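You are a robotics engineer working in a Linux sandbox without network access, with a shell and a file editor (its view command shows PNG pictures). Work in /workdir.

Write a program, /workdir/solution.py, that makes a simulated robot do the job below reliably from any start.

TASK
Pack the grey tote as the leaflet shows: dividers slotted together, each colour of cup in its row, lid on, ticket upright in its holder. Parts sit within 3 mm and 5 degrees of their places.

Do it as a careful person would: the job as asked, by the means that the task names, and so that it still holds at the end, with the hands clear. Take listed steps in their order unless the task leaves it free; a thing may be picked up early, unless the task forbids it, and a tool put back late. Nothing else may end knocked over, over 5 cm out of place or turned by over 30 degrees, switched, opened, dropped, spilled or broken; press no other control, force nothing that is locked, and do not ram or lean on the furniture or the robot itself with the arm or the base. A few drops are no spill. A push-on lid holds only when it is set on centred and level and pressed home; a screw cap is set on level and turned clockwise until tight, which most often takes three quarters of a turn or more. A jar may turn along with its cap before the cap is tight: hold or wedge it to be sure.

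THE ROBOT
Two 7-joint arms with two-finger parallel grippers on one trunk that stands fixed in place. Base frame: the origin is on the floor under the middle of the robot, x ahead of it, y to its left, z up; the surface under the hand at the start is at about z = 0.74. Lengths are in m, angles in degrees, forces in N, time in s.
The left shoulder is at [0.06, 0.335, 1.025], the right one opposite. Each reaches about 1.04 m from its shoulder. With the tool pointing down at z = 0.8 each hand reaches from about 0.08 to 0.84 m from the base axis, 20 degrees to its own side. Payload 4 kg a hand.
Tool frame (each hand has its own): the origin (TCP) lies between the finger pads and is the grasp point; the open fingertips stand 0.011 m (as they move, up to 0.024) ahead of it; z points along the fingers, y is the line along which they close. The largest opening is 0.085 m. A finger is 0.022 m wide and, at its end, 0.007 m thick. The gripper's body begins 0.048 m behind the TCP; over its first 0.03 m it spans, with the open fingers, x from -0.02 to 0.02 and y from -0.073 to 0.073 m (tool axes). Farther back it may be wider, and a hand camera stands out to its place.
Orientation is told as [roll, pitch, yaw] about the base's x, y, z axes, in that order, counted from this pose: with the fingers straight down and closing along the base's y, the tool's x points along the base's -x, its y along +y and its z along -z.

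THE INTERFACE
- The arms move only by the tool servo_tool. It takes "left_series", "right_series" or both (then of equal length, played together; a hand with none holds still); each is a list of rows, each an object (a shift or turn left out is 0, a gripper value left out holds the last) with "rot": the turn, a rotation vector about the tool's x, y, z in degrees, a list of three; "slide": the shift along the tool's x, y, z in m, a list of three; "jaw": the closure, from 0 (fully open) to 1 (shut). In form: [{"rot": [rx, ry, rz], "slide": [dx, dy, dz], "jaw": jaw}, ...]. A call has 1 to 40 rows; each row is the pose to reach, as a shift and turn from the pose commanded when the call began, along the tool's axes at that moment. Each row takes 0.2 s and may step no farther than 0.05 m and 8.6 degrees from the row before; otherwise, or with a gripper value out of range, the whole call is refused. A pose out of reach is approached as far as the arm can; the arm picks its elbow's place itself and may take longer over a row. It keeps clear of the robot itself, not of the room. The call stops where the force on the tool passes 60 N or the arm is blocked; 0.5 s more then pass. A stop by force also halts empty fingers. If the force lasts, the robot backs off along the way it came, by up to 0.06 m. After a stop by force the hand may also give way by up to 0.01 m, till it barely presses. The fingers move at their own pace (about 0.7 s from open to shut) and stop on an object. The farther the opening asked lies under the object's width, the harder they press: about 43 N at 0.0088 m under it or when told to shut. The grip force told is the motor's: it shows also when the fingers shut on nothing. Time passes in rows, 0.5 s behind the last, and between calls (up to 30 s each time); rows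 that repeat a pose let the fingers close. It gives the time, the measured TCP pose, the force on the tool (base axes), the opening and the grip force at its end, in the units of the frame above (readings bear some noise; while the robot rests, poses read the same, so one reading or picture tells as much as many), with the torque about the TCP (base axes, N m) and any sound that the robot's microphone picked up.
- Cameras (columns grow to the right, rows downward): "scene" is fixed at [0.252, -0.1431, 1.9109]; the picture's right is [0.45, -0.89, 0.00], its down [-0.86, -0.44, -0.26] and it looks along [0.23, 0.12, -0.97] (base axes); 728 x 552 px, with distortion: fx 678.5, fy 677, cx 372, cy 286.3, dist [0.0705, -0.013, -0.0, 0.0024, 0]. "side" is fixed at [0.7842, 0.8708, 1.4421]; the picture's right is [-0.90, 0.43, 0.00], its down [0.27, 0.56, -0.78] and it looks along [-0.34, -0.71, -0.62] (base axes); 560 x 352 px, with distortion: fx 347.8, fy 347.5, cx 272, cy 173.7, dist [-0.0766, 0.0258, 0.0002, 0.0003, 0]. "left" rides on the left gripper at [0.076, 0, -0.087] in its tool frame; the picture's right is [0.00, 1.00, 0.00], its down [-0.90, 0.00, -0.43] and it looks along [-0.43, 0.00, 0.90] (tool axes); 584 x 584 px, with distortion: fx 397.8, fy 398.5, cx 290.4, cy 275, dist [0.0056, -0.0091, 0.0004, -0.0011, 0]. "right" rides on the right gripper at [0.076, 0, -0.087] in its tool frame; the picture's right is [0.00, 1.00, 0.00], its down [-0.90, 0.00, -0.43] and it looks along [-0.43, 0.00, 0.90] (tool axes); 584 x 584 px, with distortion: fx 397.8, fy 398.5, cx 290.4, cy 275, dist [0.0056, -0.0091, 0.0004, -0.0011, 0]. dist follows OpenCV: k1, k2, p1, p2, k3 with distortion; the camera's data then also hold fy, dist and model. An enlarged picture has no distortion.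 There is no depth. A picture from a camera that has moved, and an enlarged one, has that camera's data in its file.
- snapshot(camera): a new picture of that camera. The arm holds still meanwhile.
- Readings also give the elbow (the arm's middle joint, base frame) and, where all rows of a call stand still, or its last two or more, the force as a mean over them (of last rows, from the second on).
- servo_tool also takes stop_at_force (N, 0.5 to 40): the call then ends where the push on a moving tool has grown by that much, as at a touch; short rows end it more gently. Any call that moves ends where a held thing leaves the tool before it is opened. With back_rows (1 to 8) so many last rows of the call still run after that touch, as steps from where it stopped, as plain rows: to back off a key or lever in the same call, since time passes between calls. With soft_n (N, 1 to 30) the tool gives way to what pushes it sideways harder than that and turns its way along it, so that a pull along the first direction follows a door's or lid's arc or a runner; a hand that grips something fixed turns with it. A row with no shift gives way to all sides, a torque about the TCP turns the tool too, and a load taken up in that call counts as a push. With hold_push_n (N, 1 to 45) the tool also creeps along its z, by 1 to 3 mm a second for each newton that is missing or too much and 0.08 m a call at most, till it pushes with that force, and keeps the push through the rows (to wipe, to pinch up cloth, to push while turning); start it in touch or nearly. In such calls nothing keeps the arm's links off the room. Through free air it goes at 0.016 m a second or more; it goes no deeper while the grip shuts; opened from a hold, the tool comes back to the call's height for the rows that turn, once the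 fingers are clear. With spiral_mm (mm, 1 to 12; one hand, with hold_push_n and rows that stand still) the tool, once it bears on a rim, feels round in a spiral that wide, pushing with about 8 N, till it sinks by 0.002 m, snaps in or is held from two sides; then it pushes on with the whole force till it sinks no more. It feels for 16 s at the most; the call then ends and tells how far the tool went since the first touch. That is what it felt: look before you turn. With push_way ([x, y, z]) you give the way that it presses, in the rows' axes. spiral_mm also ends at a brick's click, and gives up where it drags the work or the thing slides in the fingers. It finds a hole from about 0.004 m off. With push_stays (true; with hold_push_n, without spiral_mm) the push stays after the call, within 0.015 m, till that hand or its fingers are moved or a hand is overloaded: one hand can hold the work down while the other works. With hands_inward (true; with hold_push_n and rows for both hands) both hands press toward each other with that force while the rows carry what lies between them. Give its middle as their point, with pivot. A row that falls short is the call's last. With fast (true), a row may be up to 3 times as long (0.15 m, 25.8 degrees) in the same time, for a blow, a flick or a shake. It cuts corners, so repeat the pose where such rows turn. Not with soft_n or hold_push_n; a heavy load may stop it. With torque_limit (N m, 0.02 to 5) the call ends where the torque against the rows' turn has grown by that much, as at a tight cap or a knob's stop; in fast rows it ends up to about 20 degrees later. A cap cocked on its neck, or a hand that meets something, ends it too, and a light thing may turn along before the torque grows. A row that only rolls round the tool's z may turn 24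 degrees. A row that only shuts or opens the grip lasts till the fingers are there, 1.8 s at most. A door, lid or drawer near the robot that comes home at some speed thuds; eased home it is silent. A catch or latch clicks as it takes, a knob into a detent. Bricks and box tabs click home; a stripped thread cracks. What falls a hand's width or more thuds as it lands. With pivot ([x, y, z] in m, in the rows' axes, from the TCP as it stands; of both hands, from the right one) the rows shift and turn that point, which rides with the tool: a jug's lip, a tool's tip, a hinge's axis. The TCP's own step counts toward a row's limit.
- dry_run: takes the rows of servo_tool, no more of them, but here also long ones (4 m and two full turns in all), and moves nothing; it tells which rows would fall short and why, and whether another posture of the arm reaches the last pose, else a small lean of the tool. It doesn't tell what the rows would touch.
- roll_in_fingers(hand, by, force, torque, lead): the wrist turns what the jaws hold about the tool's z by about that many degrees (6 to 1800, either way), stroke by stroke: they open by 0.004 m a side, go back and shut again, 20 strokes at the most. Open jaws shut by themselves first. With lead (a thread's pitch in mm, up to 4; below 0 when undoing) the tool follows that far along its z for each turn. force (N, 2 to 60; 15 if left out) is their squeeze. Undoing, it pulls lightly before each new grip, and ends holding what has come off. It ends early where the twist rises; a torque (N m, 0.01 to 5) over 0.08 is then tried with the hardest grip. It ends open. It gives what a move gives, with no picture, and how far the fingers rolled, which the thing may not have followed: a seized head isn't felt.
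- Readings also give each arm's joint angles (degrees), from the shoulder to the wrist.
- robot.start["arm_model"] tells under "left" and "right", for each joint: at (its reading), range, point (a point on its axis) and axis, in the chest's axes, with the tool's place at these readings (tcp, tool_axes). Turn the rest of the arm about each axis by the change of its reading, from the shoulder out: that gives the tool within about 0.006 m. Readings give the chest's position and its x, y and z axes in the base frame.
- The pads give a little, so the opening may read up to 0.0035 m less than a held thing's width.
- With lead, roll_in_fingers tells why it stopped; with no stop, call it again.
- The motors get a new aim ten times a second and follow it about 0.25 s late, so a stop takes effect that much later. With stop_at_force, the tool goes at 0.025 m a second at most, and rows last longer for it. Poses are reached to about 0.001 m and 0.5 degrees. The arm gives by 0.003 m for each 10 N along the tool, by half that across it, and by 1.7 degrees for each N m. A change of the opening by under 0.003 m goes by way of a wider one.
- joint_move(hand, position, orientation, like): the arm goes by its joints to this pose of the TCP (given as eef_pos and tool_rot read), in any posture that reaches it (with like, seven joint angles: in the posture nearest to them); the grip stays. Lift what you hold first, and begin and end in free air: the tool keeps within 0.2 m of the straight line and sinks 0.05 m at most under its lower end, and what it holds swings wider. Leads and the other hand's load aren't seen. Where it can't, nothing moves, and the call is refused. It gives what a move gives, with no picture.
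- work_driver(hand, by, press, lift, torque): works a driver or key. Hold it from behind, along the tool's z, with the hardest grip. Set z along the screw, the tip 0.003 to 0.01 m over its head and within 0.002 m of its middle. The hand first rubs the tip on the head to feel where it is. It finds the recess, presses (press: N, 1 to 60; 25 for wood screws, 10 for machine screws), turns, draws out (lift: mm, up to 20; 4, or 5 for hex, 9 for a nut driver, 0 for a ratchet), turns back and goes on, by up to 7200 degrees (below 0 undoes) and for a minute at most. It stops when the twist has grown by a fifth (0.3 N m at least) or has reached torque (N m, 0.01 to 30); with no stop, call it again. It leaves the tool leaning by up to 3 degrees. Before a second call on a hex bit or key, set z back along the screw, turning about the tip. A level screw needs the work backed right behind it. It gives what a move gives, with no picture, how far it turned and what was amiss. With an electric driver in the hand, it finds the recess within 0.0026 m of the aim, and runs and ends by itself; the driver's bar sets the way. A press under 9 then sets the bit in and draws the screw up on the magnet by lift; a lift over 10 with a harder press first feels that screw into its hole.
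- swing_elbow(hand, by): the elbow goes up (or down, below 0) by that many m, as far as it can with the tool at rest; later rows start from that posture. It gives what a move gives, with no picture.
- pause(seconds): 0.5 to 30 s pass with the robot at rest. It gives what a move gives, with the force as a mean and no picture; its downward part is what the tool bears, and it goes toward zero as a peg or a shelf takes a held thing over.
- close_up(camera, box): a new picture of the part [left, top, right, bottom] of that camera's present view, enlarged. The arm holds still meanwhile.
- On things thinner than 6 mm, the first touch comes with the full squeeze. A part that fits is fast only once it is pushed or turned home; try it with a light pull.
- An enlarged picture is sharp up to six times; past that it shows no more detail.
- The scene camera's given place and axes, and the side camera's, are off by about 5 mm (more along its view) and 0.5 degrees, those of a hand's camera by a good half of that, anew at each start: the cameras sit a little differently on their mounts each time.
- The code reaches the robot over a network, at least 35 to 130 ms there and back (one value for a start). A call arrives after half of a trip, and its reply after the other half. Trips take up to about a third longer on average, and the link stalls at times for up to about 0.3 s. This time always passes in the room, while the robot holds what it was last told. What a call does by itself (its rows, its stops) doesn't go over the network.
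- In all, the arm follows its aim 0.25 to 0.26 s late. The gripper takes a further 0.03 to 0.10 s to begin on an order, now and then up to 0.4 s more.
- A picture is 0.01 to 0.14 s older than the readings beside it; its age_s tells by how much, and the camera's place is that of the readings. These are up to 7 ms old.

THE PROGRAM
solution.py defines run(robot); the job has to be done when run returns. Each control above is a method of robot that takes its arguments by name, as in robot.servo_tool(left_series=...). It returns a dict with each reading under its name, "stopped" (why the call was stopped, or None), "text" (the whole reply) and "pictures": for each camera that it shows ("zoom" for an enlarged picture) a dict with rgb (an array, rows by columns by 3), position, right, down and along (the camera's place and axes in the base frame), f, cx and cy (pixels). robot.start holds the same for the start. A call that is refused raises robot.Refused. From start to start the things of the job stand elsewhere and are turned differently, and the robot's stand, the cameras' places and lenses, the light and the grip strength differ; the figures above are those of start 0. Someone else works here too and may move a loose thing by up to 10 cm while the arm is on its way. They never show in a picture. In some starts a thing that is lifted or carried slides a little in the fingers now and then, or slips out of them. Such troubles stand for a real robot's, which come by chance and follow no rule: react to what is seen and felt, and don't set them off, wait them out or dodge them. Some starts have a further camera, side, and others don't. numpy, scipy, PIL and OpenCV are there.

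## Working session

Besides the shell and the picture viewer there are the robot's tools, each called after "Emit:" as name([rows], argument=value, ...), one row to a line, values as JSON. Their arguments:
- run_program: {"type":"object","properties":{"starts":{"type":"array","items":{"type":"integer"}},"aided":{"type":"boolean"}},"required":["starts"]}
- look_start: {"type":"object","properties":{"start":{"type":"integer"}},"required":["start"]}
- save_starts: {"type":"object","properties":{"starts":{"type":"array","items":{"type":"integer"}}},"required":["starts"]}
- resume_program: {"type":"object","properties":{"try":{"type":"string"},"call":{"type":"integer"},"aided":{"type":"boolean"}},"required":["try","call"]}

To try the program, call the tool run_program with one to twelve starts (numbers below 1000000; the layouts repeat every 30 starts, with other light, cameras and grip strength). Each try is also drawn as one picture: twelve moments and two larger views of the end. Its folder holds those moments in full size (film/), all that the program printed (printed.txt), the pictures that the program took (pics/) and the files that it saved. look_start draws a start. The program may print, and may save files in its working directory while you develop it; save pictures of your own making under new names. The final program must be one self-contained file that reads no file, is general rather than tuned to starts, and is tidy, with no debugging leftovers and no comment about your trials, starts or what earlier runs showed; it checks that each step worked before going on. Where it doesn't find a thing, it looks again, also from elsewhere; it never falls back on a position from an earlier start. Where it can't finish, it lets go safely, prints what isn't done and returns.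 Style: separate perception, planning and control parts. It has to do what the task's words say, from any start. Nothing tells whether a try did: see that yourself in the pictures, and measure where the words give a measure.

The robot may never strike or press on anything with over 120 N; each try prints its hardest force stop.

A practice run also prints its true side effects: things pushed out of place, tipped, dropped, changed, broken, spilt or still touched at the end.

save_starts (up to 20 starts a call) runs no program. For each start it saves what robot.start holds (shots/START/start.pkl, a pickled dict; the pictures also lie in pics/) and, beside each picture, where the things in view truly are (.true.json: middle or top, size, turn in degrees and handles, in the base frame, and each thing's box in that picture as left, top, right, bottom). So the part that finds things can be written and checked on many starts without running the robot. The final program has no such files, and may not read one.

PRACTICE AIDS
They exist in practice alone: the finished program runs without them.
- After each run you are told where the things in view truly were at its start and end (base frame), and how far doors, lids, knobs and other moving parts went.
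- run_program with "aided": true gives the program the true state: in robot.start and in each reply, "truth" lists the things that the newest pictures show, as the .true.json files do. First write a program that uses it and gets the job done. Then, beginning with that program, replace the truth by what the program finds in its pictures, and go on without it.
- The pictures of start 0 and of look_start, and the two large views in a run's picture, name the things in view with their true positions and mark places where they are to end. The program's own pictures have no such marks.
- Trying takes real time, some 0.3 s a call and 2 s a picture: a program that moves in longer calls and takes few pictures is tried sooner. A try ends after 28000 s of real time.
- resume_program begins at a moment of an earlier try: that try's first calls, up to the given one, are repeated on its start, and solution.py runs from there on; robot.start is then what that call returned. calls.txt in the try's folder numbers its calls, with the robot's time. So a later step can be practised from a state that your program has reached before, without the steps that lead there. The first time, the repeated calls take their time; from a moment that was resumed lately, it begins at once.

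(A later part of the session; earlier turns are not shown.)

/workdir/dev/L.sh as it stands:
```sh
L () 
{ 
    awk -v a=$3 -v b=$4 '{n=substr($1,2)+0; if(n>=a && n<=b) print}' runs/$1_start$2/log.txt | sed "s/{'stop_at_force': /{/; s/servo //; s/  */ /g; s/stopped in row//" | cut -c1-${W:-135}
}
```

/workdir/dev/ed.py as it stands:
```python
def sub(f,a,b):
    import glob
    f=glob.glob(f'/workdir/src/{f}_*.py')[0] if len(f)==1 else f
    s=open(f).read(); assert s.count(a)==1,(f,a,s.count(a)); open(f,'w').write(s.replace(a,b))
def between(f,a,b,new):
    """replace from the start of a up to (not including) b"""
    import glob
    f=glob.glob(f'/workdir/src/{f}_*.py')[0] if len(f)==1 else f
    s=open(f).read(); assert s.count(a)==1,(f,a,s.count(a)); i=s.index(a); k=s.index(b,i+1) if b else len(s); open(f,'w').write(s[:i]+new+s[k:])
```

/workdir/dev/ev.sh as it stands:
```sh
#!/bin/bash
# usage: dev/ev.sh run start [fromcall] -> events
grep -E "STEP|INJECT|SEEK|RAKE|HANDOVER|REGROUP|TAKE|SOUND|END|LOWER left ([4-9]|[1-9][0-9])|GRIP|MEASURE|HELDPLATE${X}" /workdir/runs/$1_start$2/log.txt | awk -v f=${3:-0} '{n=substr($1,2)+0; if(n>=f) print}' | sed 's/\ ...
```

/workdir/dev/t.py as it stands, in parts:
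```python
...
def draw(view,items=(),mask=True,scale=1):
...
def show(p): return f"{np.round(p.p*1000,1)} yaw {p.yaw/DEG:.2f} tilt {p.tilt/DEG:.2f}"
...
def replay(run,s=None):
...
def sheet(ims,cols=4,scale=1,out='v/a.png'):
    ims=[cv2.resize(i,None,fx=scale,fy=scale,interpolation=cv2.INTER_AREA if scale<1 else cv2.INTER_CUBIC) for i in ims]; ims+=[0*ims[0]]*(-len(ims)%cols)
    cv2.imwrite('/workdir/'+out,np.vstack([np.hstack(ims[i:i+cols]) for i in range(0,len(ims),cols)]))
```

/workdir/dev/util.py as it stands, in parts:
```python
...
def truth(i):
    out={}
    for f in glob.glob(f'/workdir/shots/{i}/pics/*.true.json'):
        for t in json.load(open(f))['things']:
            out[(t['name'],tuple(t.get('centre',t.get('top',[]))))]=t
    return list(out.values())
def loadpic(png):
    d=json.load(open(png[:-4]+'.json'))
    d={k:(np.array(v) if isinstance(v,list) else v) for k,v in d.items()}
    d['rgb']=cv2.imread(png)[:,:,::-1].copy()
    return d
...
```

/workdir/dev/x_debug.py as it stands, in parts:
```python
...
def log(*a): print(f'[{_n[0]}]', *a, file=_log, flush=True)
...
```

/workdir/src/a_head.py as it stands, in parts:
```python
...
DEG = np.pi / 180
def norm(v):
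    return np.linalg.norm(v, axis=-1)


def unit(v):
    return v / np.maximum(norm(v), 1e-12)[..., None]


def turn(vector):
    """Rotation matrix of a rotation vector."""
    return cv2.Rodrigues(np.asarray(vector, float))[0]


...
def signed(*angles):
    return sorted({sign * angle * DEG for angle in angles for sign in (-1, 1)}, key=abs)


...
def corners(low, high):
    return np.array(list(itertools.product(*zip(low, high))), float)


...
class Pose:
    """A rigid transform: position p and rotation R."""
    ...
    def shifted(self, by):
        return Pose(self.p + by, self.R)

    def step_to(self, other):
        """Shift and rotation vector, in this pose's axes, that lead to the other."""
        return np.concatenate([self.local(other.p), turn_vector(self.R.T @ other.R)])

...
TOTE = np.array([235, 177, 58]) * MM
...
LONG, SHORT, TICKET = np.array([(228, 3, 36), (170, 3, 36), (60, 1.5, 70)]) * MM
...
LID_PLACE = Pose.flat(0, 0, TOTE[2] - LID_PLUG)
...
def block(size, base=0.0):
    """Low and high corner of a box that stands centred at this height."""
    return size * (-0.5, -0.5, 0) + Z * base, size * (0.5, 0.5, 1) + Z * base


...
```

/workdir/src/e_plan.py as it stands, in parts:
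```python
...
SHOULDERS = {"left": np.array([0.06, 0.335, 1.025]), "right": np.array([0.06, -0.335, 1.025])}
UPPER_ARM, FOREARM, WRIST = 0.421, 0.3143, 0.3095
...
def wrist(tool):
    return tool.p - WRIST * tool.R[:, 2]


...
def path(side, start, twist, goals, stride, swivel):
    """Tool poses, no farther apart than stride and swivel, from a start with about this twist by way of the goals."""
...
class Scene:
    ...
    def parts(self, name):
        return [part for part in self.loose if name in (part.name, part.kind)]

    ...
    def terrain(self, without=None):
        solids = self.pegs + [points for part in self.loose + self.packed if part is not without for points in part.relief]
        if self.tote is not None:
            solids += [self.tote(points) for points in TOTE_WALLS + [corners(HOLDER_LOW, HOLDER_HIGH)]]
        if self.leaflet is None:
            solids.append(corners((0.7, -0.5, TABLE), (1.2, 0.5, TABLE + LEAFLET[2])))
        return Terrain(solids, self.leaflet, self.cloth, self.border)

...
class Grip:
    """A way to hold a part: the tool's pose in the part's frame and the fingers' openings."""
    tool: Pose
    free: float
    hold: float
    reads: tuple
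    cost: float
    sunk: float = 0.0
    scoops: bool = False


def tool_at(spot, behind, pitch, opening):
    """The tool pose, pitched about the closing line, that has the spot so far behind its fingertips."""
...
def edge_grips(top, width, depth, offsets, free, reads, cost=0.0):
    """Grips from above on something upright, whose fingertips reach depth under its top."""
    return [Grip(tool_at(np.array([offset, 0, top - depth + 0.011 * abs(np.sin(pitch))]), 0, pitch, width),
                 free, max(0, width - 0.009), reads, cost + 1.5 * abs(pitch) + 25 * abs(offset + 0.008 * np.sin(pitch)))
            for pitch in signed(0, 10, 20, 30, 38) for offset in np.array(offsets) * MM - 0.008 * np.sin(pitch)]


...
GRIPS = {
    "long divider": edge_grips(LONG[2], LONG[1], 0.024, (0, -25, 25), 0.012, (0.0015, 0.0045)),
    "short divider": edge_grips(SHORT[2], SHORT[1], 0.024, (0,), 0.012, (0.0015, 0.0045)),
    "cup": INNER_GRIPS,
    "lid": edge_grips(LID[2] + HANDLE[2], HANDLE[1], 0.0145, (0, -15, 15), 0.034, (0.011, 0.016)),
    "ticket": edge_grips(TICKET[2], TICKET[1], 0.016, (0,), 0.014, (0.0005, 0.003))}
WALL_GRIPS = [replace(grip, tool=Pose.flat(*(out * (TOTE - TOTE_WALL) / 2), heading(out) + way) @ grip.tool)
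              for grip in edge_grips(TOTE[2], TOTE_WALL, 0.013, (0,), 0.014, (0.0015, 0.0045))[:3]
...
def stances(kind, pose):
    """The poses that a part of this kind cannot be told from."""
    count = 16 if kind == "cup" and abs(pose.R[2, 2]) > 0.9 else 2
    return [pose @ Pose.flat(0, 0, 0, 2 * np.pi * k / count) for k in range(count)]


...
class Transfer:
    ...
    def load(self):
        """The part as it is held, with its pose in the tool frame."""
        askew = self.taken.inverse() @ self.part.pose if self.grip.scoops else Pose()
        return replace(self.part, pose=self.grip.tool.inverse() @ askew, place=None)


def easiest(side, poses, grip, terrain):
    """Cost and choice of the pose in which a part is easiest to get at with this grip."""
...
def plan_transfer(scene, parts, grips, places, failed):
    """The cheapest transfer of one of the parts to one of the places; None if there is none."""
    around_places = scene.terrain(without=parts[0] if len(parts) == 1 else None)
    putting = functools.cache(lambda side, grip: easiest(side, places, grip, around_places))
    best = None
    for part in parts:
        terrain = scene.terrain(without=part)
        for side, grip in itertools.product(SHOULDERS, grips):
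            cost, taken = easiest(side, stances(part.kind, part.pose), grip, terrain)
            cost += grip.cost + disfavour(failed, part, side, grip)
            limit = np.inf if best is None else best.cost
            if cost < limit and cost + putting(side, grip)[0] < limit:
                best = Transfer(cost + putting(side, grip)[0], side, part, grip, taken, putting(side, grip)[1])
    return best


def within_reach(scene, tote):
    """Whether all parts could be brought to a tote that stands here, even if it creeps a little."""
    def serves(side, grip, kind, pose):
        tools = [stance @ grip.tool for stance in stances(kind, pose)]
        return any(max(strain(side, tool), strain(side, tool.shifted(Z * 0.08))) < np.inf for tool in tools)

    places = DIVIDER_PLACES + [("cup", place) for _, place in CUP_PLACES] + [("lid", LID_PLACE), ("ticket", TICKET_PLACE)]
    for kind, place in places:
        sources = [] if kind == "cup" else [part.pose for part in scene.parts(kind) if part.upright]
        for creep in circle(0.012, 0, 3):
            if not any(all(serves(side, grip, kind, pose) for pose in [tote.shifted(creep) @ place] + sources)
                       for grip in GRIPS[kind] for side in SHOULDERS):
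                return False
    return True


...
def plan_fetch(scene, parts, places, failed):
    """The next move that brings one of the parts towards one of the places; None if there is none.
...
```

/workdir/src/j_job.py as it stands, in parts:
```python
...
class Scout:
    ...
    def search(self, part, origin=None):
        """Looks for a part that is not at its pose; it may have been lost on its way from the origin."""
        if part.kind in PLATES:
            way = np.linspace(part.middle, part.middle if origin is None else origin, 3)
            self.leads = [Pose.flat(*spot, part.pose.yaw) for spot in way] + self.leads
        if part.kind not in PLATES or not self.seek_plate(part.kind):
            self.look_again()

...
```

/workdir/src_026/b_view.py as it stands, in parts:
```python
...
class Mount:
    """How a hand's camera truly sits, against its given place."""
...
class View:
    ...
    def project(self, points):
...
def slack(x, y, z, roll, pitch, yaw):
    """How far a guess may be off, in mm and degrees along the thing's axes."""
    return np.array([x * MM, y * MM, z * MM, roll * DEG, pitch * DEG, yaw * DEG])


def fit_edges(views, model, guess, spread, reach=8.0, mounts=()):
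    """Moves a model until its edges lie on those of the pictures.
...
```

View /workdir/runs/027_start199/film/11_1410s.png

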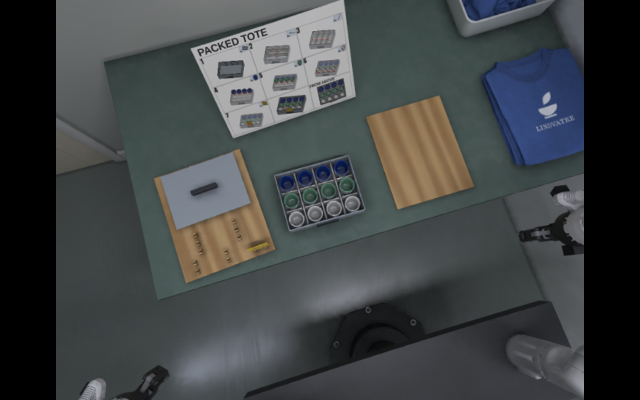

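```bash
cd /workdir && cat > dev/t_lid.py <<'E'
from t import *
R=replay('027',199); v=R[len(R)-1]; sc=v.scene; lid=sc.parts('lid')[0]; print(show(lid.pose))
terr=sc.terrain(without=lid); places=stances('lid',sc.tote@LID_PLACE)
def detail(side,tool):
    arm = wrist(tool) - SHOULDERS[side]; length = norm(arm); way = arm / length; length=min(length,.735)
    along = (UPPER_ARM ** 2 - FOREARM ** 2 + length ** 2) / (2 * length)
    forearm = unit(arm - way * along - unit(Z - way[2] * way) * np.sqrt(UPPER_ARM ** 2 - along ** 2))
    x, y, z = forearm @ tool.R
    return round(norm(arm)*1000), round(np.arccos(z)/DEG), round(abs(np.arctan2(y, x)) / DEG), round(float(unit(tool.R @ (y, -x, 0)) @ unit(np.array([-way[1], way[0], 0]))),2)
for g in GRIPS['lid'][::3]:
    for st in stances('lid',lid.pose):
        t=st@g.tool
        print(round(np.arctan2(-g.tool.R[0,2],-g.tool.R[2,2])/DEG), detail('left',t), detail('left',t.shifted(Z*.08)), round(easiest('left',[st],g,terr)[0],2), round(easiest('left',places,g,terr)[0],2))
for s in range(30):
    T=truth(s); l=[t for t in T if 'lid' in t['name']]; lo=[t for t in T if 'long' in t['name']]
    print(s, l and (l[0]['centre'][:2], l[0]['yaw'], round(np.hypot(l[0]['centre'][0]-.06,l[0]['centre'][1]-.335),3)), lo and max(t['centre'][0] for t in lo), end=' | ' if s%2==0 else '\n')
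E
cd dev && python3 t_lid.py | sed 's/np.float64//g'
```

```text
[776.8 423.3 748.1] yaw 93.91 tilt 0.24
0 (726, 85, 93, 1.0) (738, 100, 93, 1.0) inf 0.27
0 (726, 85, 87, 1.0) (738, 100, 87, 1.0) inf 0.27
-10 (725, 85, 88, 0.98) (737, 100, 90, 0.98) inf 0.27
-10 (731, 89, 82, 0.99) (743, 101, 84, 0.99) inf 0.27
10 (731, 89, 98, 0.99) (743, 101, 96, 0.99) inf 0.27
10 (725, 85, 92, 0.98) (737, 100, 90, 0.98) inf 0.27
20 (739, 96, 100, 0.94) (749, 102, 98, 0.94) inf 0.27
20 (727, 87, 97, 0.94) (738, 100, 92, 0.94) inf 0.27
-20 (727, 87, 83, 0.94) (738, 100, 88, 0.94) inf 0.33
-20 (739, 96, 80, 0.94) (749, 102, 82, 0.94) inf 0.33
-30 (733, 93, 80, 0.87) (741, 101, 85, 0.86) inf 0.27
-30 (750, 98, 77, 0.88) (757, 104, 80, 0.87) inf 0.27
30 (750, 98, 103, 0.88) (757, 104, 100, 0.87) inf 0.45
30 (733, 93, 100, 0.87) (741, 101, 95, 0.86) inf 0.45
-38 (740, 97, 79, 0.79) (745, 102, 83, 0.79) inf 0.36
-38 (760, 100, 75, 0.81) (765, 105, 78, 0.8) inf 0.36
38 (760, 100, 105, 0.81) (765, 105, 102, 0.8) inf 0.67
38 (740, 97, 101, 0.79) (745, 102, 97, 0.79) inf 0.67
0 [] 0.493 | 1 [] 0.549
2 [] 0.547 | 3 [] 0.629
4 [] 0.606 | 5 [] 0.611
6 [] 0.595 | 7 [] 0.45
8 [] 0.451 | 9 [] 0.558
10 [] 0.496 | 11 [] 0.604
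12 [] 0.506 | 13 [] 0.602
14 [] 0.595 | 15 [] 0.502
16 [] 0.51 | 17 [] 0.518
18 [] 0.539 | 19 [] 0.653
20 [] 0.535 | 21 [] 0.546
22 [] 0.536 | 23 [] 0.488
24 [] 0.506 | 25 [] 0.553
26 [] 0.504 | 27 [] 0.508
28 [] 0.492 | 29 [] 0.556
```

```bash
cd /workdir && python3 - <<'E'
import sys; sys.path.insert(0,'dev')
from ed import *
sub('e','''    """A way to hold a part: the tool's pose in the part's frame and the fingers' openings."""
''','''    """A way to hold a part: the tool's pose in the part's frame and the fingers' openings.

    slant is the turn by which the part comes into line with the fingers as it is lifted.
    """
''')
sub('e','''    scoops: bool = False

''','''    scoops: bool = False
    slant: Pose = Pose()

''')
sub('e','''0.034, (0.011, 0.016)),
    "ticket": edge_grips(TICKET[2], TICKET[1], 0.016, (0,), 0.014, (0.0005, 0.003))}
''','''0.034, (0.011, 0.018)),
    "ticket": edge_grips(TICKET[2], TICKET[1], 0.016, (0,), 0.014, (0.0005, 0.003))}
# A lid that lies far off is reached by a hand that leans sideways.
GRIPS["lid"] += [replace(grip, slant=Pose(Z * 0.02, turn(X * roll)) @ Pose(-Z * 0.02), cost=grip.cost + 25 * abs(roll))
                 for grip in GRIPS["lid"][:9:3] for roll in signed(4, 8)]
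''')
sub('e','''            cost, taken = easiest(side, stances(part.kind, part.pose), grip, terrain)
''','''            cost, taken = easiest(side, [pose @ grip.slant for pose in stances(part.kind, part.pose)], grip, terrain)
''')
sub('e','''            if not any(all(serves(side, grip, kind, pose) for pose in [tote.shifted(creep) @ place] + sources)
                       for grip in GRIPS[kind] for side in SHOULDERS):
''','''            if not any(serves(side, grip, kind, tote.shifted(creep) @ place)
                       and all(serves(side, grip, kind, pose @ grip.slant) for pose in sources)
                       for grip in GRIPS[kind] for side in SHOULDERS):
''')
E
cat >> dev/t_lid.py <<'E'
E
cat > dev/t_lid.py <<'E'
from t import *
R=replay('027',199); v=R[len(R)-1]; sc=v.scene; lid=sc.parts('lid')[0]; p0=lid.pose
for dx in (-.04,-.02,-.01,0,.01,.02,.03,.04,.05):
    lid.pose=p0.shifted(X*dx); t=plan_fetch(sc,[lid],stances('lid',sc.tote@LID_PLACE),[])
    print(dx,t and (t.side,round(t.cost,2),round(t.taken.tilt/DEG),round(t.grip.tool.tilt/DEG)),within_reach(sc,sc.tote))
E
cd dev; python3 t_lid.py | sed 's/np.float64//g'; cd ..; grep -E "TOTE|STOCK flats|PACKED" runs/027_start203/log.txt | head -14 | cut -c1-120
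```

```text
-0.04 ('left', (0.48), 0, 180) True
-0.02 ('left', (1.04), 0, 180) True
-0.01 ('left', (1.33), 0, 180) True
0 ('left', (2.7), 4, 180) True
0.01 ('left', (2.99), 4, 180) True
0.02 ('left', (4.35), 8, 180) True
0.03 ('left', (4.64), 8, 180) True
0.04 ('left', (4.93), 8, 180) True
0.05 None False
[103] STOCK flats 151 cloth 36984 tote [602.5 138.8 740. ] yaw -0.6 tilt 0.0
[123] TOTE [604.4 138.7 740. ] yaw -0.6 tilt 0.0
[138] TOTE [602.3 138.8 740. ] yaw -0.5 tilt 0.0
[138] PACKED long divider [ 0.   0.  -2.7 -0.  -0.1  0. ]
[201] TOTE [599.5 140.6 740. ] yaw -0.4 tilt 0.0
[201] STOCK flats 152 cloth 8743 tote [599.5 140.6 740. ] yaw -0.4 tilt 0.0
[216] TOTE [599.5 140.3 740. ] yaw -0.5 tilt 0.0
[248] TOTE [599.  140.5 740. ] yaw -0.4 tilt 0.0
[257] TOTE [598.7 139.5 740. ] yaw -0.5 tilt 0.0
[257] PACKED long divider [ 0.   0.  -1.9 -0.  -0.1  0. ]
[274] TOTE [597.4 141.3 740. ] yaw -0.4 tilt 0.0
[274] STOCK flats 171 cloth 25980 tote [597.4 141.3 740. ] yaw -0.4 tilt 0.0
[328] TOTE [599.9 140.4 740. ] yaw -0.4 tilt 0.0
[328] STOCK flats 166 cloth 36958 tote [599.9 140.4 740. ] yaw -0.4 tilt 0.0
```

```bash
cd /workdir && cat > dev/t_203.py <<'E'
from t import *
R=replay('027',203); data=pickle.load(open('/workdir/runs/027_start203/data.pkl','rb'))
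for i,e in enumerate(data[:52]):
    if i in (0,4,20,24,40,41,44,45,46,50): print(i,e['tag'],e['side'],e['known'],np.round(Pose().step_to(Pose(*e['mount']))*[1e3,1e3,1e3,57.3,57.3,57.3],2))
tote=R[44].scene.tote
sheet([draw(R[i],[(tote,tote_edges)],mask=False) for i in range(28,40)],4,.62)
E
cd dev; python3 t_203.py
```

```text
0 begin/get_bearings/sweep left False [0. 0. 0. 0. 0. 0.]
4 begin/get_bearings/sweep right False [0. 0. 0. 0. 0. 0.]
20 begin/get_bearings/sweep left False [0. 0. 0. 0. 0. 0.]
24 begin/get_bearings/sweep right False [0. 0. 0. 0. 0. 0.]
40 pack/fill/take/close_views left True [-1.69 -3.94 -0.81 -0.18  0.27  0.09]
41 pack/fill/take left True [-1.69 -3.94 -0.81 -0.18  0.27  0.09]
44 pack/fill/take/close_views left True [-1.69 -3.94 -0.81 -0.18  0.27  0.09]
45 measure/search/seek_plate/views_across left True [-1.69 -3.94 -0.81 -0.18  0.27  0.09]
46 measure/search/seek_plate/views_across left True [-1.69 -3.94 -0.81 -0.18  0.27  0.09]
50 measure/search/seek_plate/views_across left True [-1.69 -3.94 -0.81 -0.18  0.27  0.09]
```

View /workdir/v/a.png

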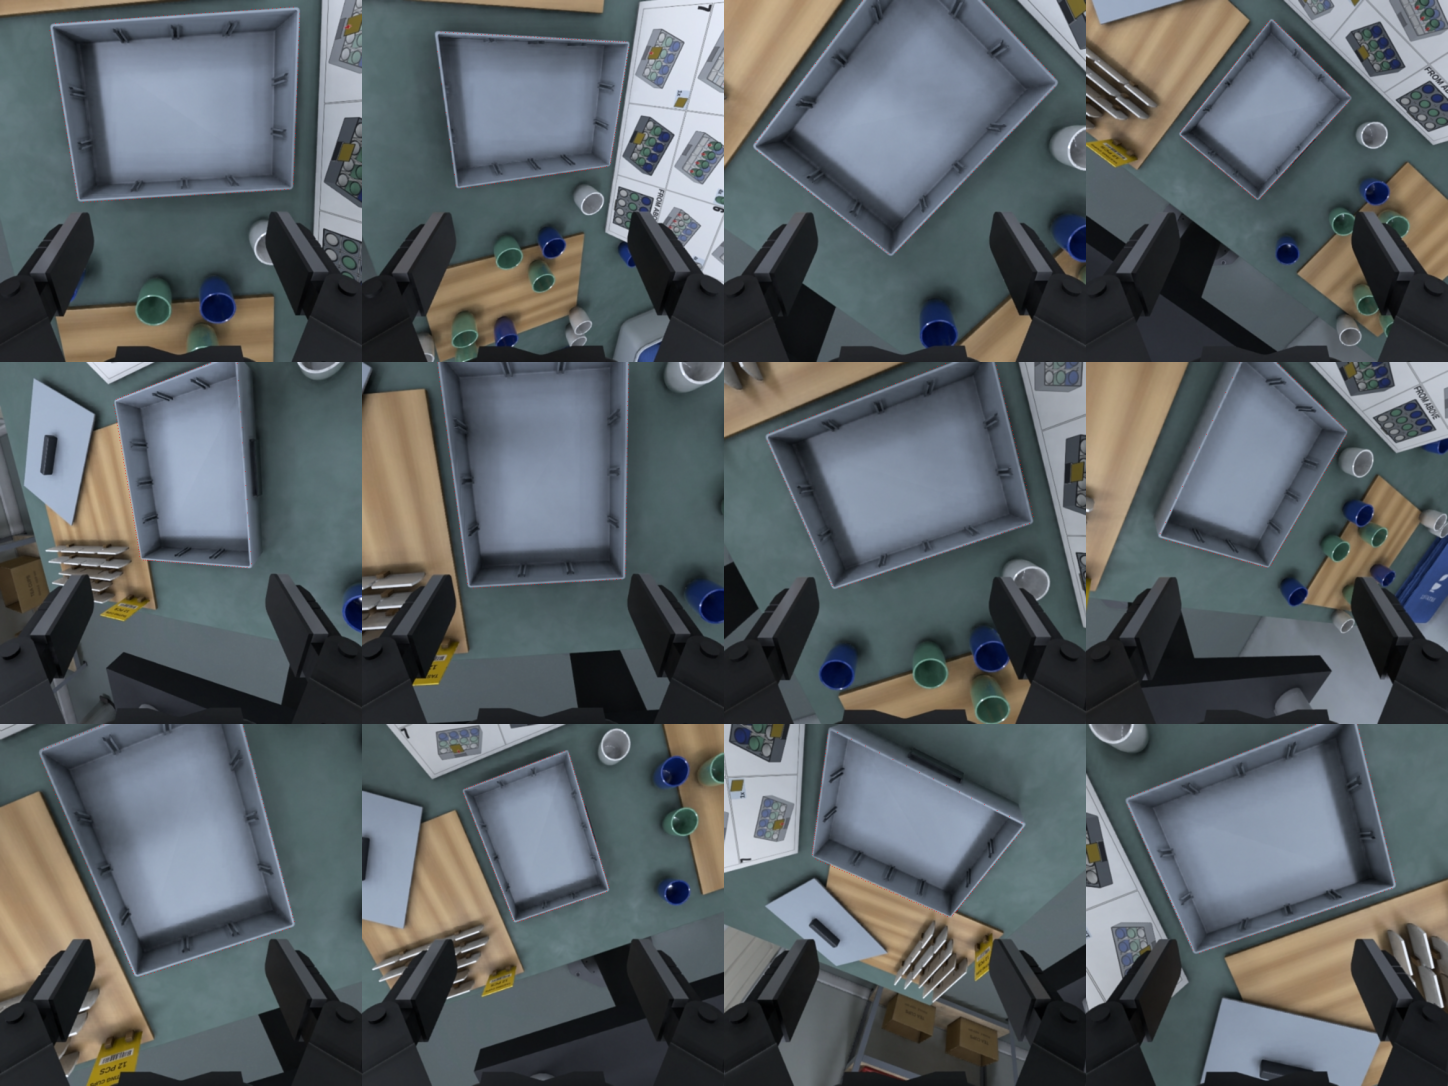

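```bash
cd /workdir && . dev/L.sh; W=125 L 027 203 120 150 | sed 's/ J \[[^]]*\] L[0-9]*//' | cut -c1-100; grep -h "TAMP" runs/0[12]*/log.txt | cut -c1-80 | head -20; python3 - <<'E'
import re,glob,numpy as np
for f in sorted(glob.glob('/workdir/runs/02[167]_*/log.txt')):
    z=[float(l.split('[')[2].split()[2]) for l in open(f) if re.search(r'PACKED (long|short) divider \[',l)]
    print(f[14:-8],z)
E
```

```text
[120] l 1 [461.1 411.4 784.3] w2.9 el16 F [-0.4 0.4 -0.3] 
[120] GRIP 2.9
[121] l 7 [459.9 411.5 867. ] w2.9 el16 F [ 0. 0.6 -0.1] 
[122] l 14 [631.4 167.7 866.7] w2.9 el5 F [ 0.7 0.1 -0.3] 
[123] look 42 l pack/fill/slot_divider/bring
[123] TOTE [604.4 138.7 740. ] yaw -0.6 tilt 0.0
[124] l 3 [604. 167.8 845.2] w2.9 el4 F [-0.8 1.4 0. ] 
[125] l 1 [604.3 168.1 845.2] w2.9 el4 F [ 0.3 -0.6 -0.8] 
[126] l 1 [605.6 167.8 844.3] w2.9 el5 F [ 0.5 -0.9 0.3] 
[127] l 1 [605.7 167.9 845.2] w2.9 el5 F [ 0.6 0.2 -0.7] 
[128] l 1 [604.5 167.5 844.9] w2.9 el5 F [-0.5 -0.4 -0.5] 
[129] l 1 [604.6 167.3 844.6] w2.9 el5 F [-0.2 0.2 -0.2] 
[130] l 1 [604.5 168.1 844.8] w2.9 el4 F [0.2 0.2 0. ] 
[131] l 4 {15} [603.8 168.4 780.2] w2.9 el4 F [0.4 0.4 1.3] 
[131] LOWER left 1.7
[132] l 6 {'hold_push_n': 15} [604.6 168. 780.1] w2.9 el5 F [-4.8 0.6 15.4] 
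[133] l 1 [603.8 168.7 780.2] w2.9 el4 F [ 1.2 -0.5 3.7] 
[133] PRESS 780.1
[134] l 1 [603.7 168.5 778.6] w12.1 el4 F [-0.7 0.2 -1.1] 
[135] l 7 [602.6 167.5 852.2] w12.1 el4 F [-0.4 -0.4 -0.1] 
[136] l 16 [608.1 249.8 933.7] w12.1 el10 F [0.6 0.7 0.5] 
[137] l 2 [609.2 259.9 943.1] w12.1 el11 F [-0.4 0.5 0.1] 
[138] look 43 l pack/sits/inspect
[138] TOTE [602.3 138.8 740. ] yaw -0.5 tilt 0.0
[138] PACKED long divider [ 0. 0. -2.7 -0. -0.1 0. ]
[139] l 16 [605.8 212.5 897.2] w0.0 el1 F [-0.4 -0.3 0.2] 
[140] l 15 [600.8 167.5 853.3] w0.0 el12 F [-0.1 0. 0.5] 
[141] l 2 [601.9 167.6 835.5] w0.0 el11 F [ 0.2 -0.7 0.1] 
[142] l 1 [601.8 167.5 835.8] w0.0 el11 F [ 0.6 -0.3 -0.3] 
[143] l 1 [602. 168.2 837.1] w0.0 el11 F [ 0.5 -0.8 1.2] 
[144] l 2 {8} [602.7 168.2 803.5] w0.0 el12 F [-1.2 0.2 1.5] 
[144] LOWER left 1.1
[145] l 12 {'hold_push_n': 20} [604.3 167.1 800.3] w0.0 el12 F [-4.8 0.9 19.2] 
[146] l 1 [604.1 167.5 800.5] w0.0 el11 F [ 0.3 -2.1 5. ] 
[146] PRESS 800.3
[147] l 5 [603. 169.2 853.5] w0.0 el11 F [ 0.3 0.2 -0.5] 
[147] TAMP [602.6 167.8 739.9] yaw -0.5 tilt 0.0
[147] TAKE long divider [602.6 167.8 739.9] yaw -0.5 tilt 0.0 left c0.6 x0 free 12 pitch -0
[148] l 4 [595.3 222.2 953.8] w0.0 el14 F [-0.7 -0.5 -0.6] 
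[149] look 44 l pack/fill/take/close_views
[150] l 1 [597.1 223.1 956.5] w0.0 el15 F [-0.1 -0.6 -0.8] 
[147] TAMP [602.6 167.8 739.9] yaw -0.5 tilt 0.0
021_start133 [-0.6, -0.4, -0.8, -0.6, -1.1]
021_start134 [-0.5, -0.3, -0.5, -0.7, -0.4]
021_start135 [-0.5, -0.0, -0.6, -1.5, -0.4]
021_start144 [-0.3, -0.4, -0.7, -0.4, -0.7]
021_start152 [-0.4, -0.6, -0.3, -0.5, -0.5]
021_start161 [-0.3, -0.5, -0.7, -0.4, -0.7]
026_start0 [-1.8, -1.7, -1.1, -1.3, -0.4]
026_start126 [-0.4, -0.2, -0.7, -2.0, -0.6]
026_start127 [-0.4, -0.8, -0.2, -0.9, -0.4]
026_start4 [-0.2, -0.2, 0.2, -1.3, -0.8]
027_start181 [0.2, 0.2, -0.9, -0.1, -0.0]
027_start196 [-0.7, -0.9, -1.2, -0.7, -0.5]
027_start197 [-0.4, -0.2, -0.8, -0.9, -1.7]
027_start198 [-0.6, -0.2, -1.2, -0.6, -0.6]
027_start199 [0.3, -0.2, -1.5, -0.4, -0.4]
027_start200 [-0.7, -0.3, -1.4, -0.1, -0.2]
027_start201 [-1.0, 0.3, -1.1, -1.2, -1.2]
027_start202 [0.1, 0.4, -0.3, -1.7, -1.6]
027_start203 [-2.7, -1.9]
027_start205 [-0.4, -0.2, -0.7, -0.8, -1.0]
027_start206 [-0.1, -0.4, -0.4, -1.0, -0.1]
027_start207 [0.1, -0.5, 0.1, 0.0, 0.3]
```

```bash
cd /workdir && cat > dev/t_cal.py <<'E'
from t import *
K=np.array([1e3,1e3,1e3,57.3,57.3,57.3])
def cal(run,s,first,sp):
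    R=replay(run,s); vs=R[first:first+20]; tote=R[first+21 if s!=203 else 41].scene.tote
    ms={'left':Mount(),'right':Mount()}
    for v in vs: v.mount=ms[v.side]
    fit=fit_edges(vs,tote_edges,tote,sp,16,list(ms.values()))
    per=[fit_edges([v],tote_edges,fit.pose,slack(*[.001]*6),2).support for v in vs[8:]]
    print(run,s,first,show(fit.pose),round(fit.support,2),*[np.round(Pose().step_to(m.error)*K,1) for m in ms.values()], np.round(per,1) if s==203 else '')
for a in [('027',203,0),('027',203,20),('026',0,0),('027',181,0),('027',196,0),('027',197,0),('027',201,0),('027',202,0),('027',207,0)]:
    for sp in slack(6,6,.3,.05,.05,2),slack(6,6,5,1,1,2): cal(*a,sp)
E
cd dev; python3 t_cal.py | sed 's/  */ /g'
```

```text
027 203 0 [602.5 138.5 739.7] yaw -0.88 tilt 0.03 0.7 [-1.6 -1.6 -0. 0.1 0.3 0.3] [ 0.3 -0.4 3.1 -0.1 -0. 0.5] [0.6 0.7 0.6 0.5 0.2 0.7 0.3 1. 1. 0.9 0.5 1. ]
027 203 0 [602.6 138.4 739.4] yaw -0.88 tilt 0.12 0.69 [-1.9 -1.7 0.2 0.1 0.3 0.3] [ 0.6 -0.5 3.5 -0.1 -0. 0.6] [0.5 0.6 0.6 0.5 0.1 0.7 0.3 1. 1. 0.9 0.4 1. ]
027 203 20 [602.5 138.8 739.5] yaw -0.64 tilt 0.03 0.78 [-1.7 -3.9 -0.8 -0.2 0.3 0.1] [-0.8 -0.7 1. -0. 0.2 0.3] [1. 0.6 0.7 1. 0.9 1. 0.3 1. 0.9 1. 0.7 1. ]
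027 203 20 [602.5 138.7 738.9] yaw -0.63 tilt 0.19 0.78 [-1.7 -4.2 -0.2 -0.2 0.3 0.1] [-0.8 -0.8 1.6 -0. 0.2 0.3] [1. 0.7 0.7 1. 0.8 1. 0.4 1. 0.8 1. 0.6 0.9]
026 0 0 [481. 58.4 740.2] yaw 96.43 tilt 0.04 0.92 [ 1.6 1. -4.1 0.4 0.2 -0.2] [ 1.6 -0.4 5.6 0.2 0.1 -0.3] 
026 0 0 [481. 58.3 740.3] yaw 96.41 tilt 0.22 0.93 [ 1.5 1.1 -4.1 0.4 0.3 -0.2] [ 1.5 -0.4 5.5 0.2 0.1 -0.3] 
027 181 0 [586. -16.2 740.3] yaw 24.84 tilt 0.04 0.88 [ 2.2 -0.2 -0. 0.5 0. 0.1] [-0. 1. 2. -0.1 -0. 0. ] 
027 181 0 [585.9 -16.2 740.7] yaw 24.82 tilt 0.14 0.87 [ 2.2 -0.1 -0.4 0.5 0. 0.1] [-0. 0.9 1.5 -0.1 -0. 0. ] 
027 196 0 [562.9 93.1 739.9] yaw -152.99 tilt 0.04 0.86 [-1.5 -2.1 -1.8 0.4 0.2 0.4] [-3.3 1.8 -5.1 0.3 0.3 0. ] 
027 196 0 [562.9 93.1 739.9] yaw -152.99 tilt 0.12 0.87 [-1.6 -2. -1.7 0.4 0.2 0.4] [-3.3 1.9 -5. 0.3 0.3 0. ] 
027 197 0 [570.7 54.1 739.9] yaw 62.35 tilt 0.07 0.9 [-1.9 -1.4 -2.9 0.1 0.2 0. ] [ 1.6 -0.7 3.5 -0.1 0.2 -0. ] 
027 197 0 [570.7 54.1 739.9] yaw 62.35 tilt 0.26 0.91 [-1.8 -1.4 -2.9 0.1 0.2 0. ] [ 1.6 -0.7 3.6 -0.1 0.2 -0. ] 
027 201 0 [542.2 -7.9 739.4] yaw 45.71 tilt 0.06 0.9 [ 2.4 1.9 -5.5 0.4 0.2 -0.1] [-2.3 1. -2.5 -0.1 -0.2 0.3] 
027 201 0 [542.1 -7.9 739.1] yaw 45.71 tilt 0.22 0.89 [ 2.5 1.8 -5.2 0.4 0.2 -0.1] [-2.3 0.9 -2.2 -0.1 -0.2 0.3] 
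027 202 0 [577.1 22.6 739.7] yaw -112.40 tilt 0.02 0.89 [ 1.1 -3.3 2.6 0.2 -0.1 0.1] [ 2.1 -1.4 -3.2 -0.2 0. 0.2] 
027 202 0 [577.8 22.9 738.7] yaw -112.36 tilt 0.07 0.88 [-0.1 -3.9 3.4 0.2 0.1 0.1] [ 2.6 -2.5 -2.5 -0.2 -0. 0.1] 
027 207 0 [545.4 37.3 740.2] yaw -91.06 tilt 0.05 0.95 [ 2.6 1.7 4. 0.1 -0.1 -0.2] [-0.5 0.8 0.6 -0.2 0.2 0. ] 
027 207 0 [545.4 37.3 740.3] yaw -91.06 tilt 0.15 0.95 [ 2.6 1.6 3.9 0.1 -0.1 -0.2] [-0.5 0.8 0.5 -0.2 0.2 0. ] 
```

```bash
cd /workdir && cat > dev/t_203.py <<'E'
from t import *
K=np.array([1e3,1e3,1e3,57.3,57.3,57.3])
R=replay('027',203); tote=R[41].scene.tote.shifted(-Z*.0005)
for i in list(range(8,20))+list(range(28,40)):
    v=R[i]; f=fit_edges([v],tote_edges,tote,slack(5,5,5,.05,.05,2),6)
    print(i,v.side[0],np.round(tote.step_to(f.pose)*K,1)[[0,1,2,5]],round(f.support,2),round(loadpic(v.name).get('age_s',0),2),end=' | ' if i%2==0 else '\n')
v=R[34]; im=draw(v,[(tote,tote_edges)],mask=False,scale=3)
pix=v.project(tote(corners(*block(TOTE))[1::2]))
sheet([im[max(0,int(y*3)-150):,max(0,int(x*3)-150):][:300,:300] for x,y in pix],4,1)
E
cd dev; python3 t_203.py | sed 's/  */ /g'; cd ..; . dev/L.sh;  L 027 203 72 103 | sed 's/F .* J/J/' | cut -c1-110
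```

```text
8 r [0.1 1.3 1.2 0. ] 1.0 0.11 | 9 r [-0.1 1.6 0.2 0.2] 1.0 0.11
10 r [-0.3 -0.2 -0.2 0. ] 1.0 0.11 | 11 r [ 0.3 -0. -1. 0. ] 1.0 0.12
12 r [-1. 1.1 -0.2 0.1] 0.84 0.1 | 13 r [0.3 1.1 0.2 0.1] 1.0 0.1
14 l [-1.3 0.1 -0. -0. ] 1.0 0.12 | 15 l [ 0.1 0.4 0.3 -0.1] 1.0 0.12
16 l [ 1. -0.6 0.2 -0. ] 1.0 0.12 | 17 l [ 0.8 -0. 0.1 0. ] 1.0 0.13
18 l [-0.2 -0.6 -0.2 0.1] 0.67 0.11 | 19 l [-0.1 -1.2 0.4 0. ] 1.0 0.11
28 r [-0.1 0.1 -0.3 0. ] 1.0 0.11 | 29 r [0.1 0.7 0.5 0.1] 1.0 0.1
30 r [-0.5 0. 0.7 0. ] 1.0 0.1 | 31 r [-0. 0.1 0. 0. ] 1.0 0.13
32 r [-0.2 0. 0.2 0.1] 0.86 0.1 | 33 r [-0.1 -0.1 -0. -0. ] 1.0 0.11
34 l [-1. -0.3 -0.4 -0.1] 1.0 0.1 | 35 l [ 0.1 0.2 -0.2 -0. ] 1.0 0.1
36 l [ 0.6 -0.2 0.2 0. ] 1.0 0.1 | 37 l [ 0.1 0. 0.6 -0. ] 1.0 0.11
38 l [ 0. -0.7 -0.1 0.1] 0.67 0.11 | 39 l [0.3 0.1 0.1 0.1] 1.0 0.13
[72] look 26 r begin/get_bearings/sweep
[73] r 10 [ 343.7 -6.3 1075. ] w85.3 el4 J [64, 16, -9, 91, 35, 80, -72] L523 
[74] look 27 r begin/get_bearings/sweep
[75] r 16 [582.1 76.5 961.5] w85.3 el26 J [22, 50, -31, 52, 17, 73, 36] L662 
[76] swing r 0 [582. 76.5 961.5] w85.3 el4 J [33, 46, -2, 53, -7, 72, 49] L663 
[77] r 1 [598. 81.1 953.7] w85.3 el5 J [31, 50, -4, 47, -8, 75, 54] L677 
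[78] look 28 r begin/get_bearings/orbit
[79] r 5 [ 517. 135.8 1015. ] w85.3 el4 J [56, 40, 7, 58, 13, 70, 36] L649 
[80] look 29 r begin/get_bearings/orbit
[81] r 10 [560.9 101.2 934. ] w85.3 el7 J [45, 44, 9, 64, -8, 60, 5] L630 
[82] look 30 r begin/get_bearings/orbit
[83] r 6 [ 561.7 101.5 1114.9] w85.3 el6 J [43, 43, 9, 31, -7, 93, 3] L712 
[84] look 31 r begin/get_bearings/orbit
[85] r 11 [545.9 25.8 997.6] w85.3 el4 J [33, 26, 9, 91, -35, 42, -15] L522 
[86] look 32 r begin/get_bearings/orbit
[87] r 6 [545.5 141.3 954.8] w85.3 el18 J [57, 50, 23, 48, -9, 75, -45] L677 
[88] look 33 r begin/get_bearings/orbit
[89] r 16 [ 359.2 -380.4 980.1] w85.3 el3 J [24, 4, 37, 116, -3, 60, 4] L402 
[90] l 16 [564.6 116.1 959.6] w85.1 el15 J [19, 40, -21, 69, 26, 78, -110] L608 
[91] l 1 [583.4 87.3 957.9] w85.1 el14 J [23, 44, -20, 61, 26, 82, -112] L635 
[92] look 34 l begin/get_bearings/orbit
[93] l 11 [ 557. 231.4 1008.8] w85.1 el29 J [-38, 31, -53, 92, 2, 53, -39] L509 
[94] look 35 l begin/get_bearings/orbit
[95] swing l 0 [ 556.3 231. 1008.3] w85.1 el9 J [-16, 22, -17, 93, -22, 56, -20] L508 
[96] l 11 [551.5 154.1 936.2] w85.1 el9 J [8, 27, -17, 95, 11, 46, -9] L502 
[97] look 36 l begin/get_bearings/orbit
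[98] l 6 [ 550.8 153.7 1115.1] w85.1 el8 J [8, 20, -18, 71, 7, 76, -5] L599 
[99] look 37 l begin/get_bearings/orbit
[100] l 11 [ 576.9 62.4 1018.8] w85.1 el17 J [30, 46, -19, 48, 32, 97, 25] L675 
[101] look 38 l begin/get_bearings/orbit
[102] l 11 [619.6 189.7 955.5] w85.1 el33 J [-10, 48, -41, 61, 17, 79, 87] L632 
[103] look 39 l begin/get_bearings/orbit
[103] STOCK lid [685.5 451. 745.9] yaw 145.0 tilt 0.7
[103] STOCK short divider [381.3 448.7 748.4] yaw -89.6 tilt 0.0
[103] STOCK short divider [434.4 411.6 748.5] yaw -89.6 tilt 0.0
[103] STOCK long divider [461.1 411.7 748. ] yaw -89.4 tilt 0.1
[103] STOCK short divider [407.8 448.6 748.3] yaw -89.6 tilt 0.0
[103] STOCK long divider [487.6 411.9 748. ] yaw -89.4 tilt 0.0
[103] STOCK ticket [383.2 300.2 748.2] yaw 90.5 tilt 0.0
[103] STOCK green cup [ 459. -257.2 747.9] yaw -0.0 tilt 0.0
[103] STOCK blue cup [435. -62.6 740. ] yaw 0.0 tilt 0.0
[103] STOCK white cup [ 378.7 -290.9 739.9] yaw 0.0 tilt 0.0
[103] STOCK white cup [ 714.2 -366.7 748. ] yaw -0.0 tilt 0.0
[103] STOCK blue cup [ 834.3 -202.4 740. ] yaw -0.0 tilt 0.0
[103] STOCK green cup [ 454.4 -343.1 748. ] yaw 0.0 tilt 0.0
[103] STOCK white cup [ 712.4 -438.3 740. ] yaw -0.0 tilt 0.0
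[103] STOCK green cup [ 550.2 -102.5 740. ] yaw 0.0 tilt 0.0
[103] STOCK blue cup [ 534. -312. 748.] yaw 0.0 tilt 0.0
[103] STOCK blue cup [ 633.5 -106.1 740. ] yaw -0.0 tilt 0.0
[103] STOCK white cup [703. -26.7 740. ] yaw -0.0 tilt 0.0
[103] STOCK green cup [ 609.2 -177.1 748. ] yaw -0.0 tilt 0.0
[103] STOCK flats 151 cloth 36984 tote [602.5 138.8 740. ] yaw -0.6 tilt 0.0
[103] STEP bringing the tote within reach t=339 cpu=47
[103] STEP a long divider t=339 cpu=47
[103] TAKE long divider [461.1 411.7 748. ] yaw -89.4 tilt 0.1 left c1.2 x0 free 12 pitch -0
```

View /workdir/v/a.png

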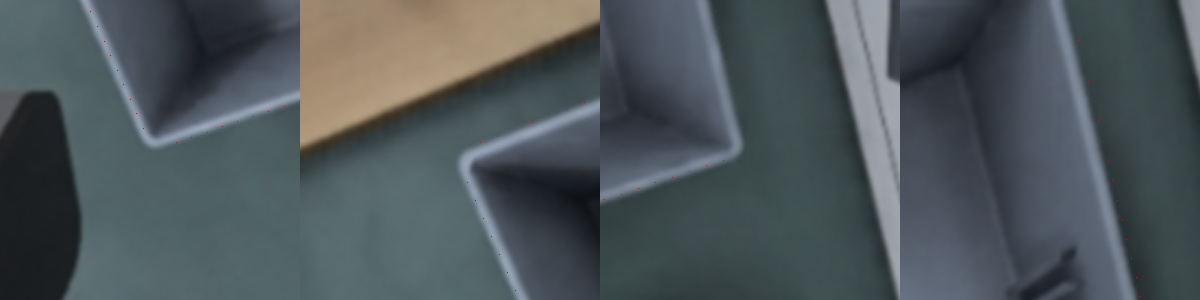

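```bash
cd /workdir && . dev/L.sh; W=170 L 027 203 244 258 | sed 's/ J \[[^]]*\] L[0-9]*//' | cut -c1-130; N=60 dev/ev.sh 027 201 560; grep -n "PACKED ticket\|THREAD\|TOTE" runs/027_start201/log.txt | tail -22 | cut -d: -f2- | cut -c1-80
```

```text
[244] l 1 [485.7 412. 786.1] w11.9 el2 F [ 0.6 0.1 -0.7] 
[245] l 1 [485.7 412. 786. ] w2.9 el2 F [ 0.2 -0.3 0.4] 
[245] GRIP 2.9
[246] l 7 [485.6 412.4 868. ] w2.9 el4 F [ 0.2 0.1 -0.3] 
[247] l 16 [631.9 169.2 867.8] w2.9 el8 F [ 1.3 0.3 -0.8] 
[248] look 70 l pack/fill/slot_divider/bring
[248] TOTE [599. 140.5 740. ] yaw -0.4 tilt 0.0
[249] l 4 [602.1 169.5 844.9] w2.9 el8 F [ 0.4 -0.3 -0.6] 
[250] l 4 {15} [603.4 170. 782. ] w2.9 el8 F [-0.7 -0.1 2.3] 
[250] LOWER left 2.0
[251] l 6 {'hold_push_n': 15} [603.5 169.8 781.9] w2.9 el8 F [-3.7 0.9 14.7] 
[252] l 1 [602.9 169.9 782. ] w2.9 el7 F [0.2 0. 3.7] 
[252] PRESS 781.9
[253] l 1 [602.8 170.1 780.8] w12.1 el7 F [ 0.1 0.2 -0.4] 
[254] l 7 [602.3 170.6 855.5] w12.1 el8 F [ 0.7 0.1 -0.3] 
[255] l 16 [604.4 253.2 934.5] w12.1 el1 F [ 0.3 -0.1 -0.3] 
[256] l 2 [605. 262.8 944. ] w12.1 el1 F [-0.6 -0.3 -1. ] 
[257] look 71 l pack/sits/inspect
[257] TOTE [598.7 139.5 740. ] yaw -0.5 tilt 0.0
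[257] PACKED long divider [ 0. 0. -1.9 -0. -0.1 0. ]
[257] STEP a long divider t=942 cpu=158
[258] l 13 [ 705.6 358.6 1110.4] w85.1 el6 F [-0.4 -0.3 -0.5] 
[564] GRIP 14.2
[577] STEP the ticket
[577] TAKE ticket [448.4 211.  747.8] yaw 94.6 tilt 0.5 left c0.9 x0 f14 p-0
[583] MEASURE ticket [445.8 208.1 749. ] yaw 94.6 tilt 0.9 shift [-2.6 -3.   1.2]
[585] MEASURE ticket [445.8 208.1 749. ] yaw 94.6 tilt 0.9 shift [0. 0. 0.]
[590] GRIP 1.7
[663] SEEK ticket [483.1  45.5 756.1] yaw 45.7 tilt 16.6
[663] REGROUP the ticket is not in its place
[709] SEEK ticket [484.8  47.2 756.4] yaw 48.4 tilt 16.9
[709] REGROUP the ticket is no longer where it was
[756] SEEK ticket [486.1  47.1 755.5] yaw 48.2 tilt 17.2
[756] REGROUP the ticket is no longer where it was
[802] SEEK ticket [485.6  46.8 755.8] yaw 48.5 tilt 16.8
[802] REGROUP the ticket is no longer where it was
[850] SEEK ticket [483.2  45.1 755.2] yaw 45.5 tilt 16.4
[850] REGROUP the ticket is no longer where it was
[896] SEEK ticket [484.9  47.4 756.2] yaw 48.8 tilt 17.0
[896] REGROUP the ticket is no longer where it was
[942] SEEK ticket False
[960] REGROUP the ticket is no longer where it was
[1023] SEEK ticket [485.4  47.4 755.2] yaw 48.8 tilt 16.6
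[1070] SEEK ticket [485.6  47.1 755.3] yaw 48.4 tilt 16.8
[1070] REGROUP the ticket is no longer where it was
[1072] END
[383] TOTE [537.7  -6.4 740. ] yaw -133.9 tilt 0.0
[394] TOTE [538.3  -7.1 740. ] yaw -134.0 tilt 0.0
[412] TOTE [537.8  -6.6 740. ] yaw -134.1 tilt 0.0
[418] TOTE [537.3  -6.6 740. ] yaw -134.1 tilt 0.0
[435] TOTE [537.2  -7.6 740. ] yaw -134.0 tilt 0.0
[446] TOTE [537.1  -7.5 740. ] yaw -134.0 tilt 0.0
[456] TOTE [538.4  -7.6 740. ] yaw -134.1 tilt 0.0
[466] TOTE [538.3  -7.8 740. ] yaw -134.1 tilt 0.0
[494] TOTE [536.8  -6.8 740. ] yaw -134.1 tilt 0.0
[500] TOTE [537.2  -6.7 740. ] yaw -134.0 tilt 0.0
[519] TOTE [538.6  -7.4 740. ] yaw -134.0 tilt 0.0
[531] TOTE [538.9  -6.1 740. ] yaw -134.0 tilt 0.0
[537] TOTE [538.6  -6.5 740. ] yaw -134.1 tilt 0.0
[541] TOTE [537.7  -7.6 740. ] yaw -134.1 tilt 0.0
[541] TOTE [537.6  -7.4 740. ] yaw -134.0 tilt 0.0
[577] TOTE [539.1  -4.9 740. ] yaw -133.8 tilt 0.0
[594] TOTE [537.8  -5.1 740. ] yaw -133.9 tilt 0.0
[615] THREAD True left 4.9
[623] TOTE [538.7  -4.5 740. ] yaw -133.9 tilt 0.0
[623] PACKED ticket None
[960] TOTE [538.7  -5.6 740. ] yaw -133.8 tilt 0.0
[981] TOTE [537.5  -5.4 740. ] yaw -134.0 tilt 0.0
```

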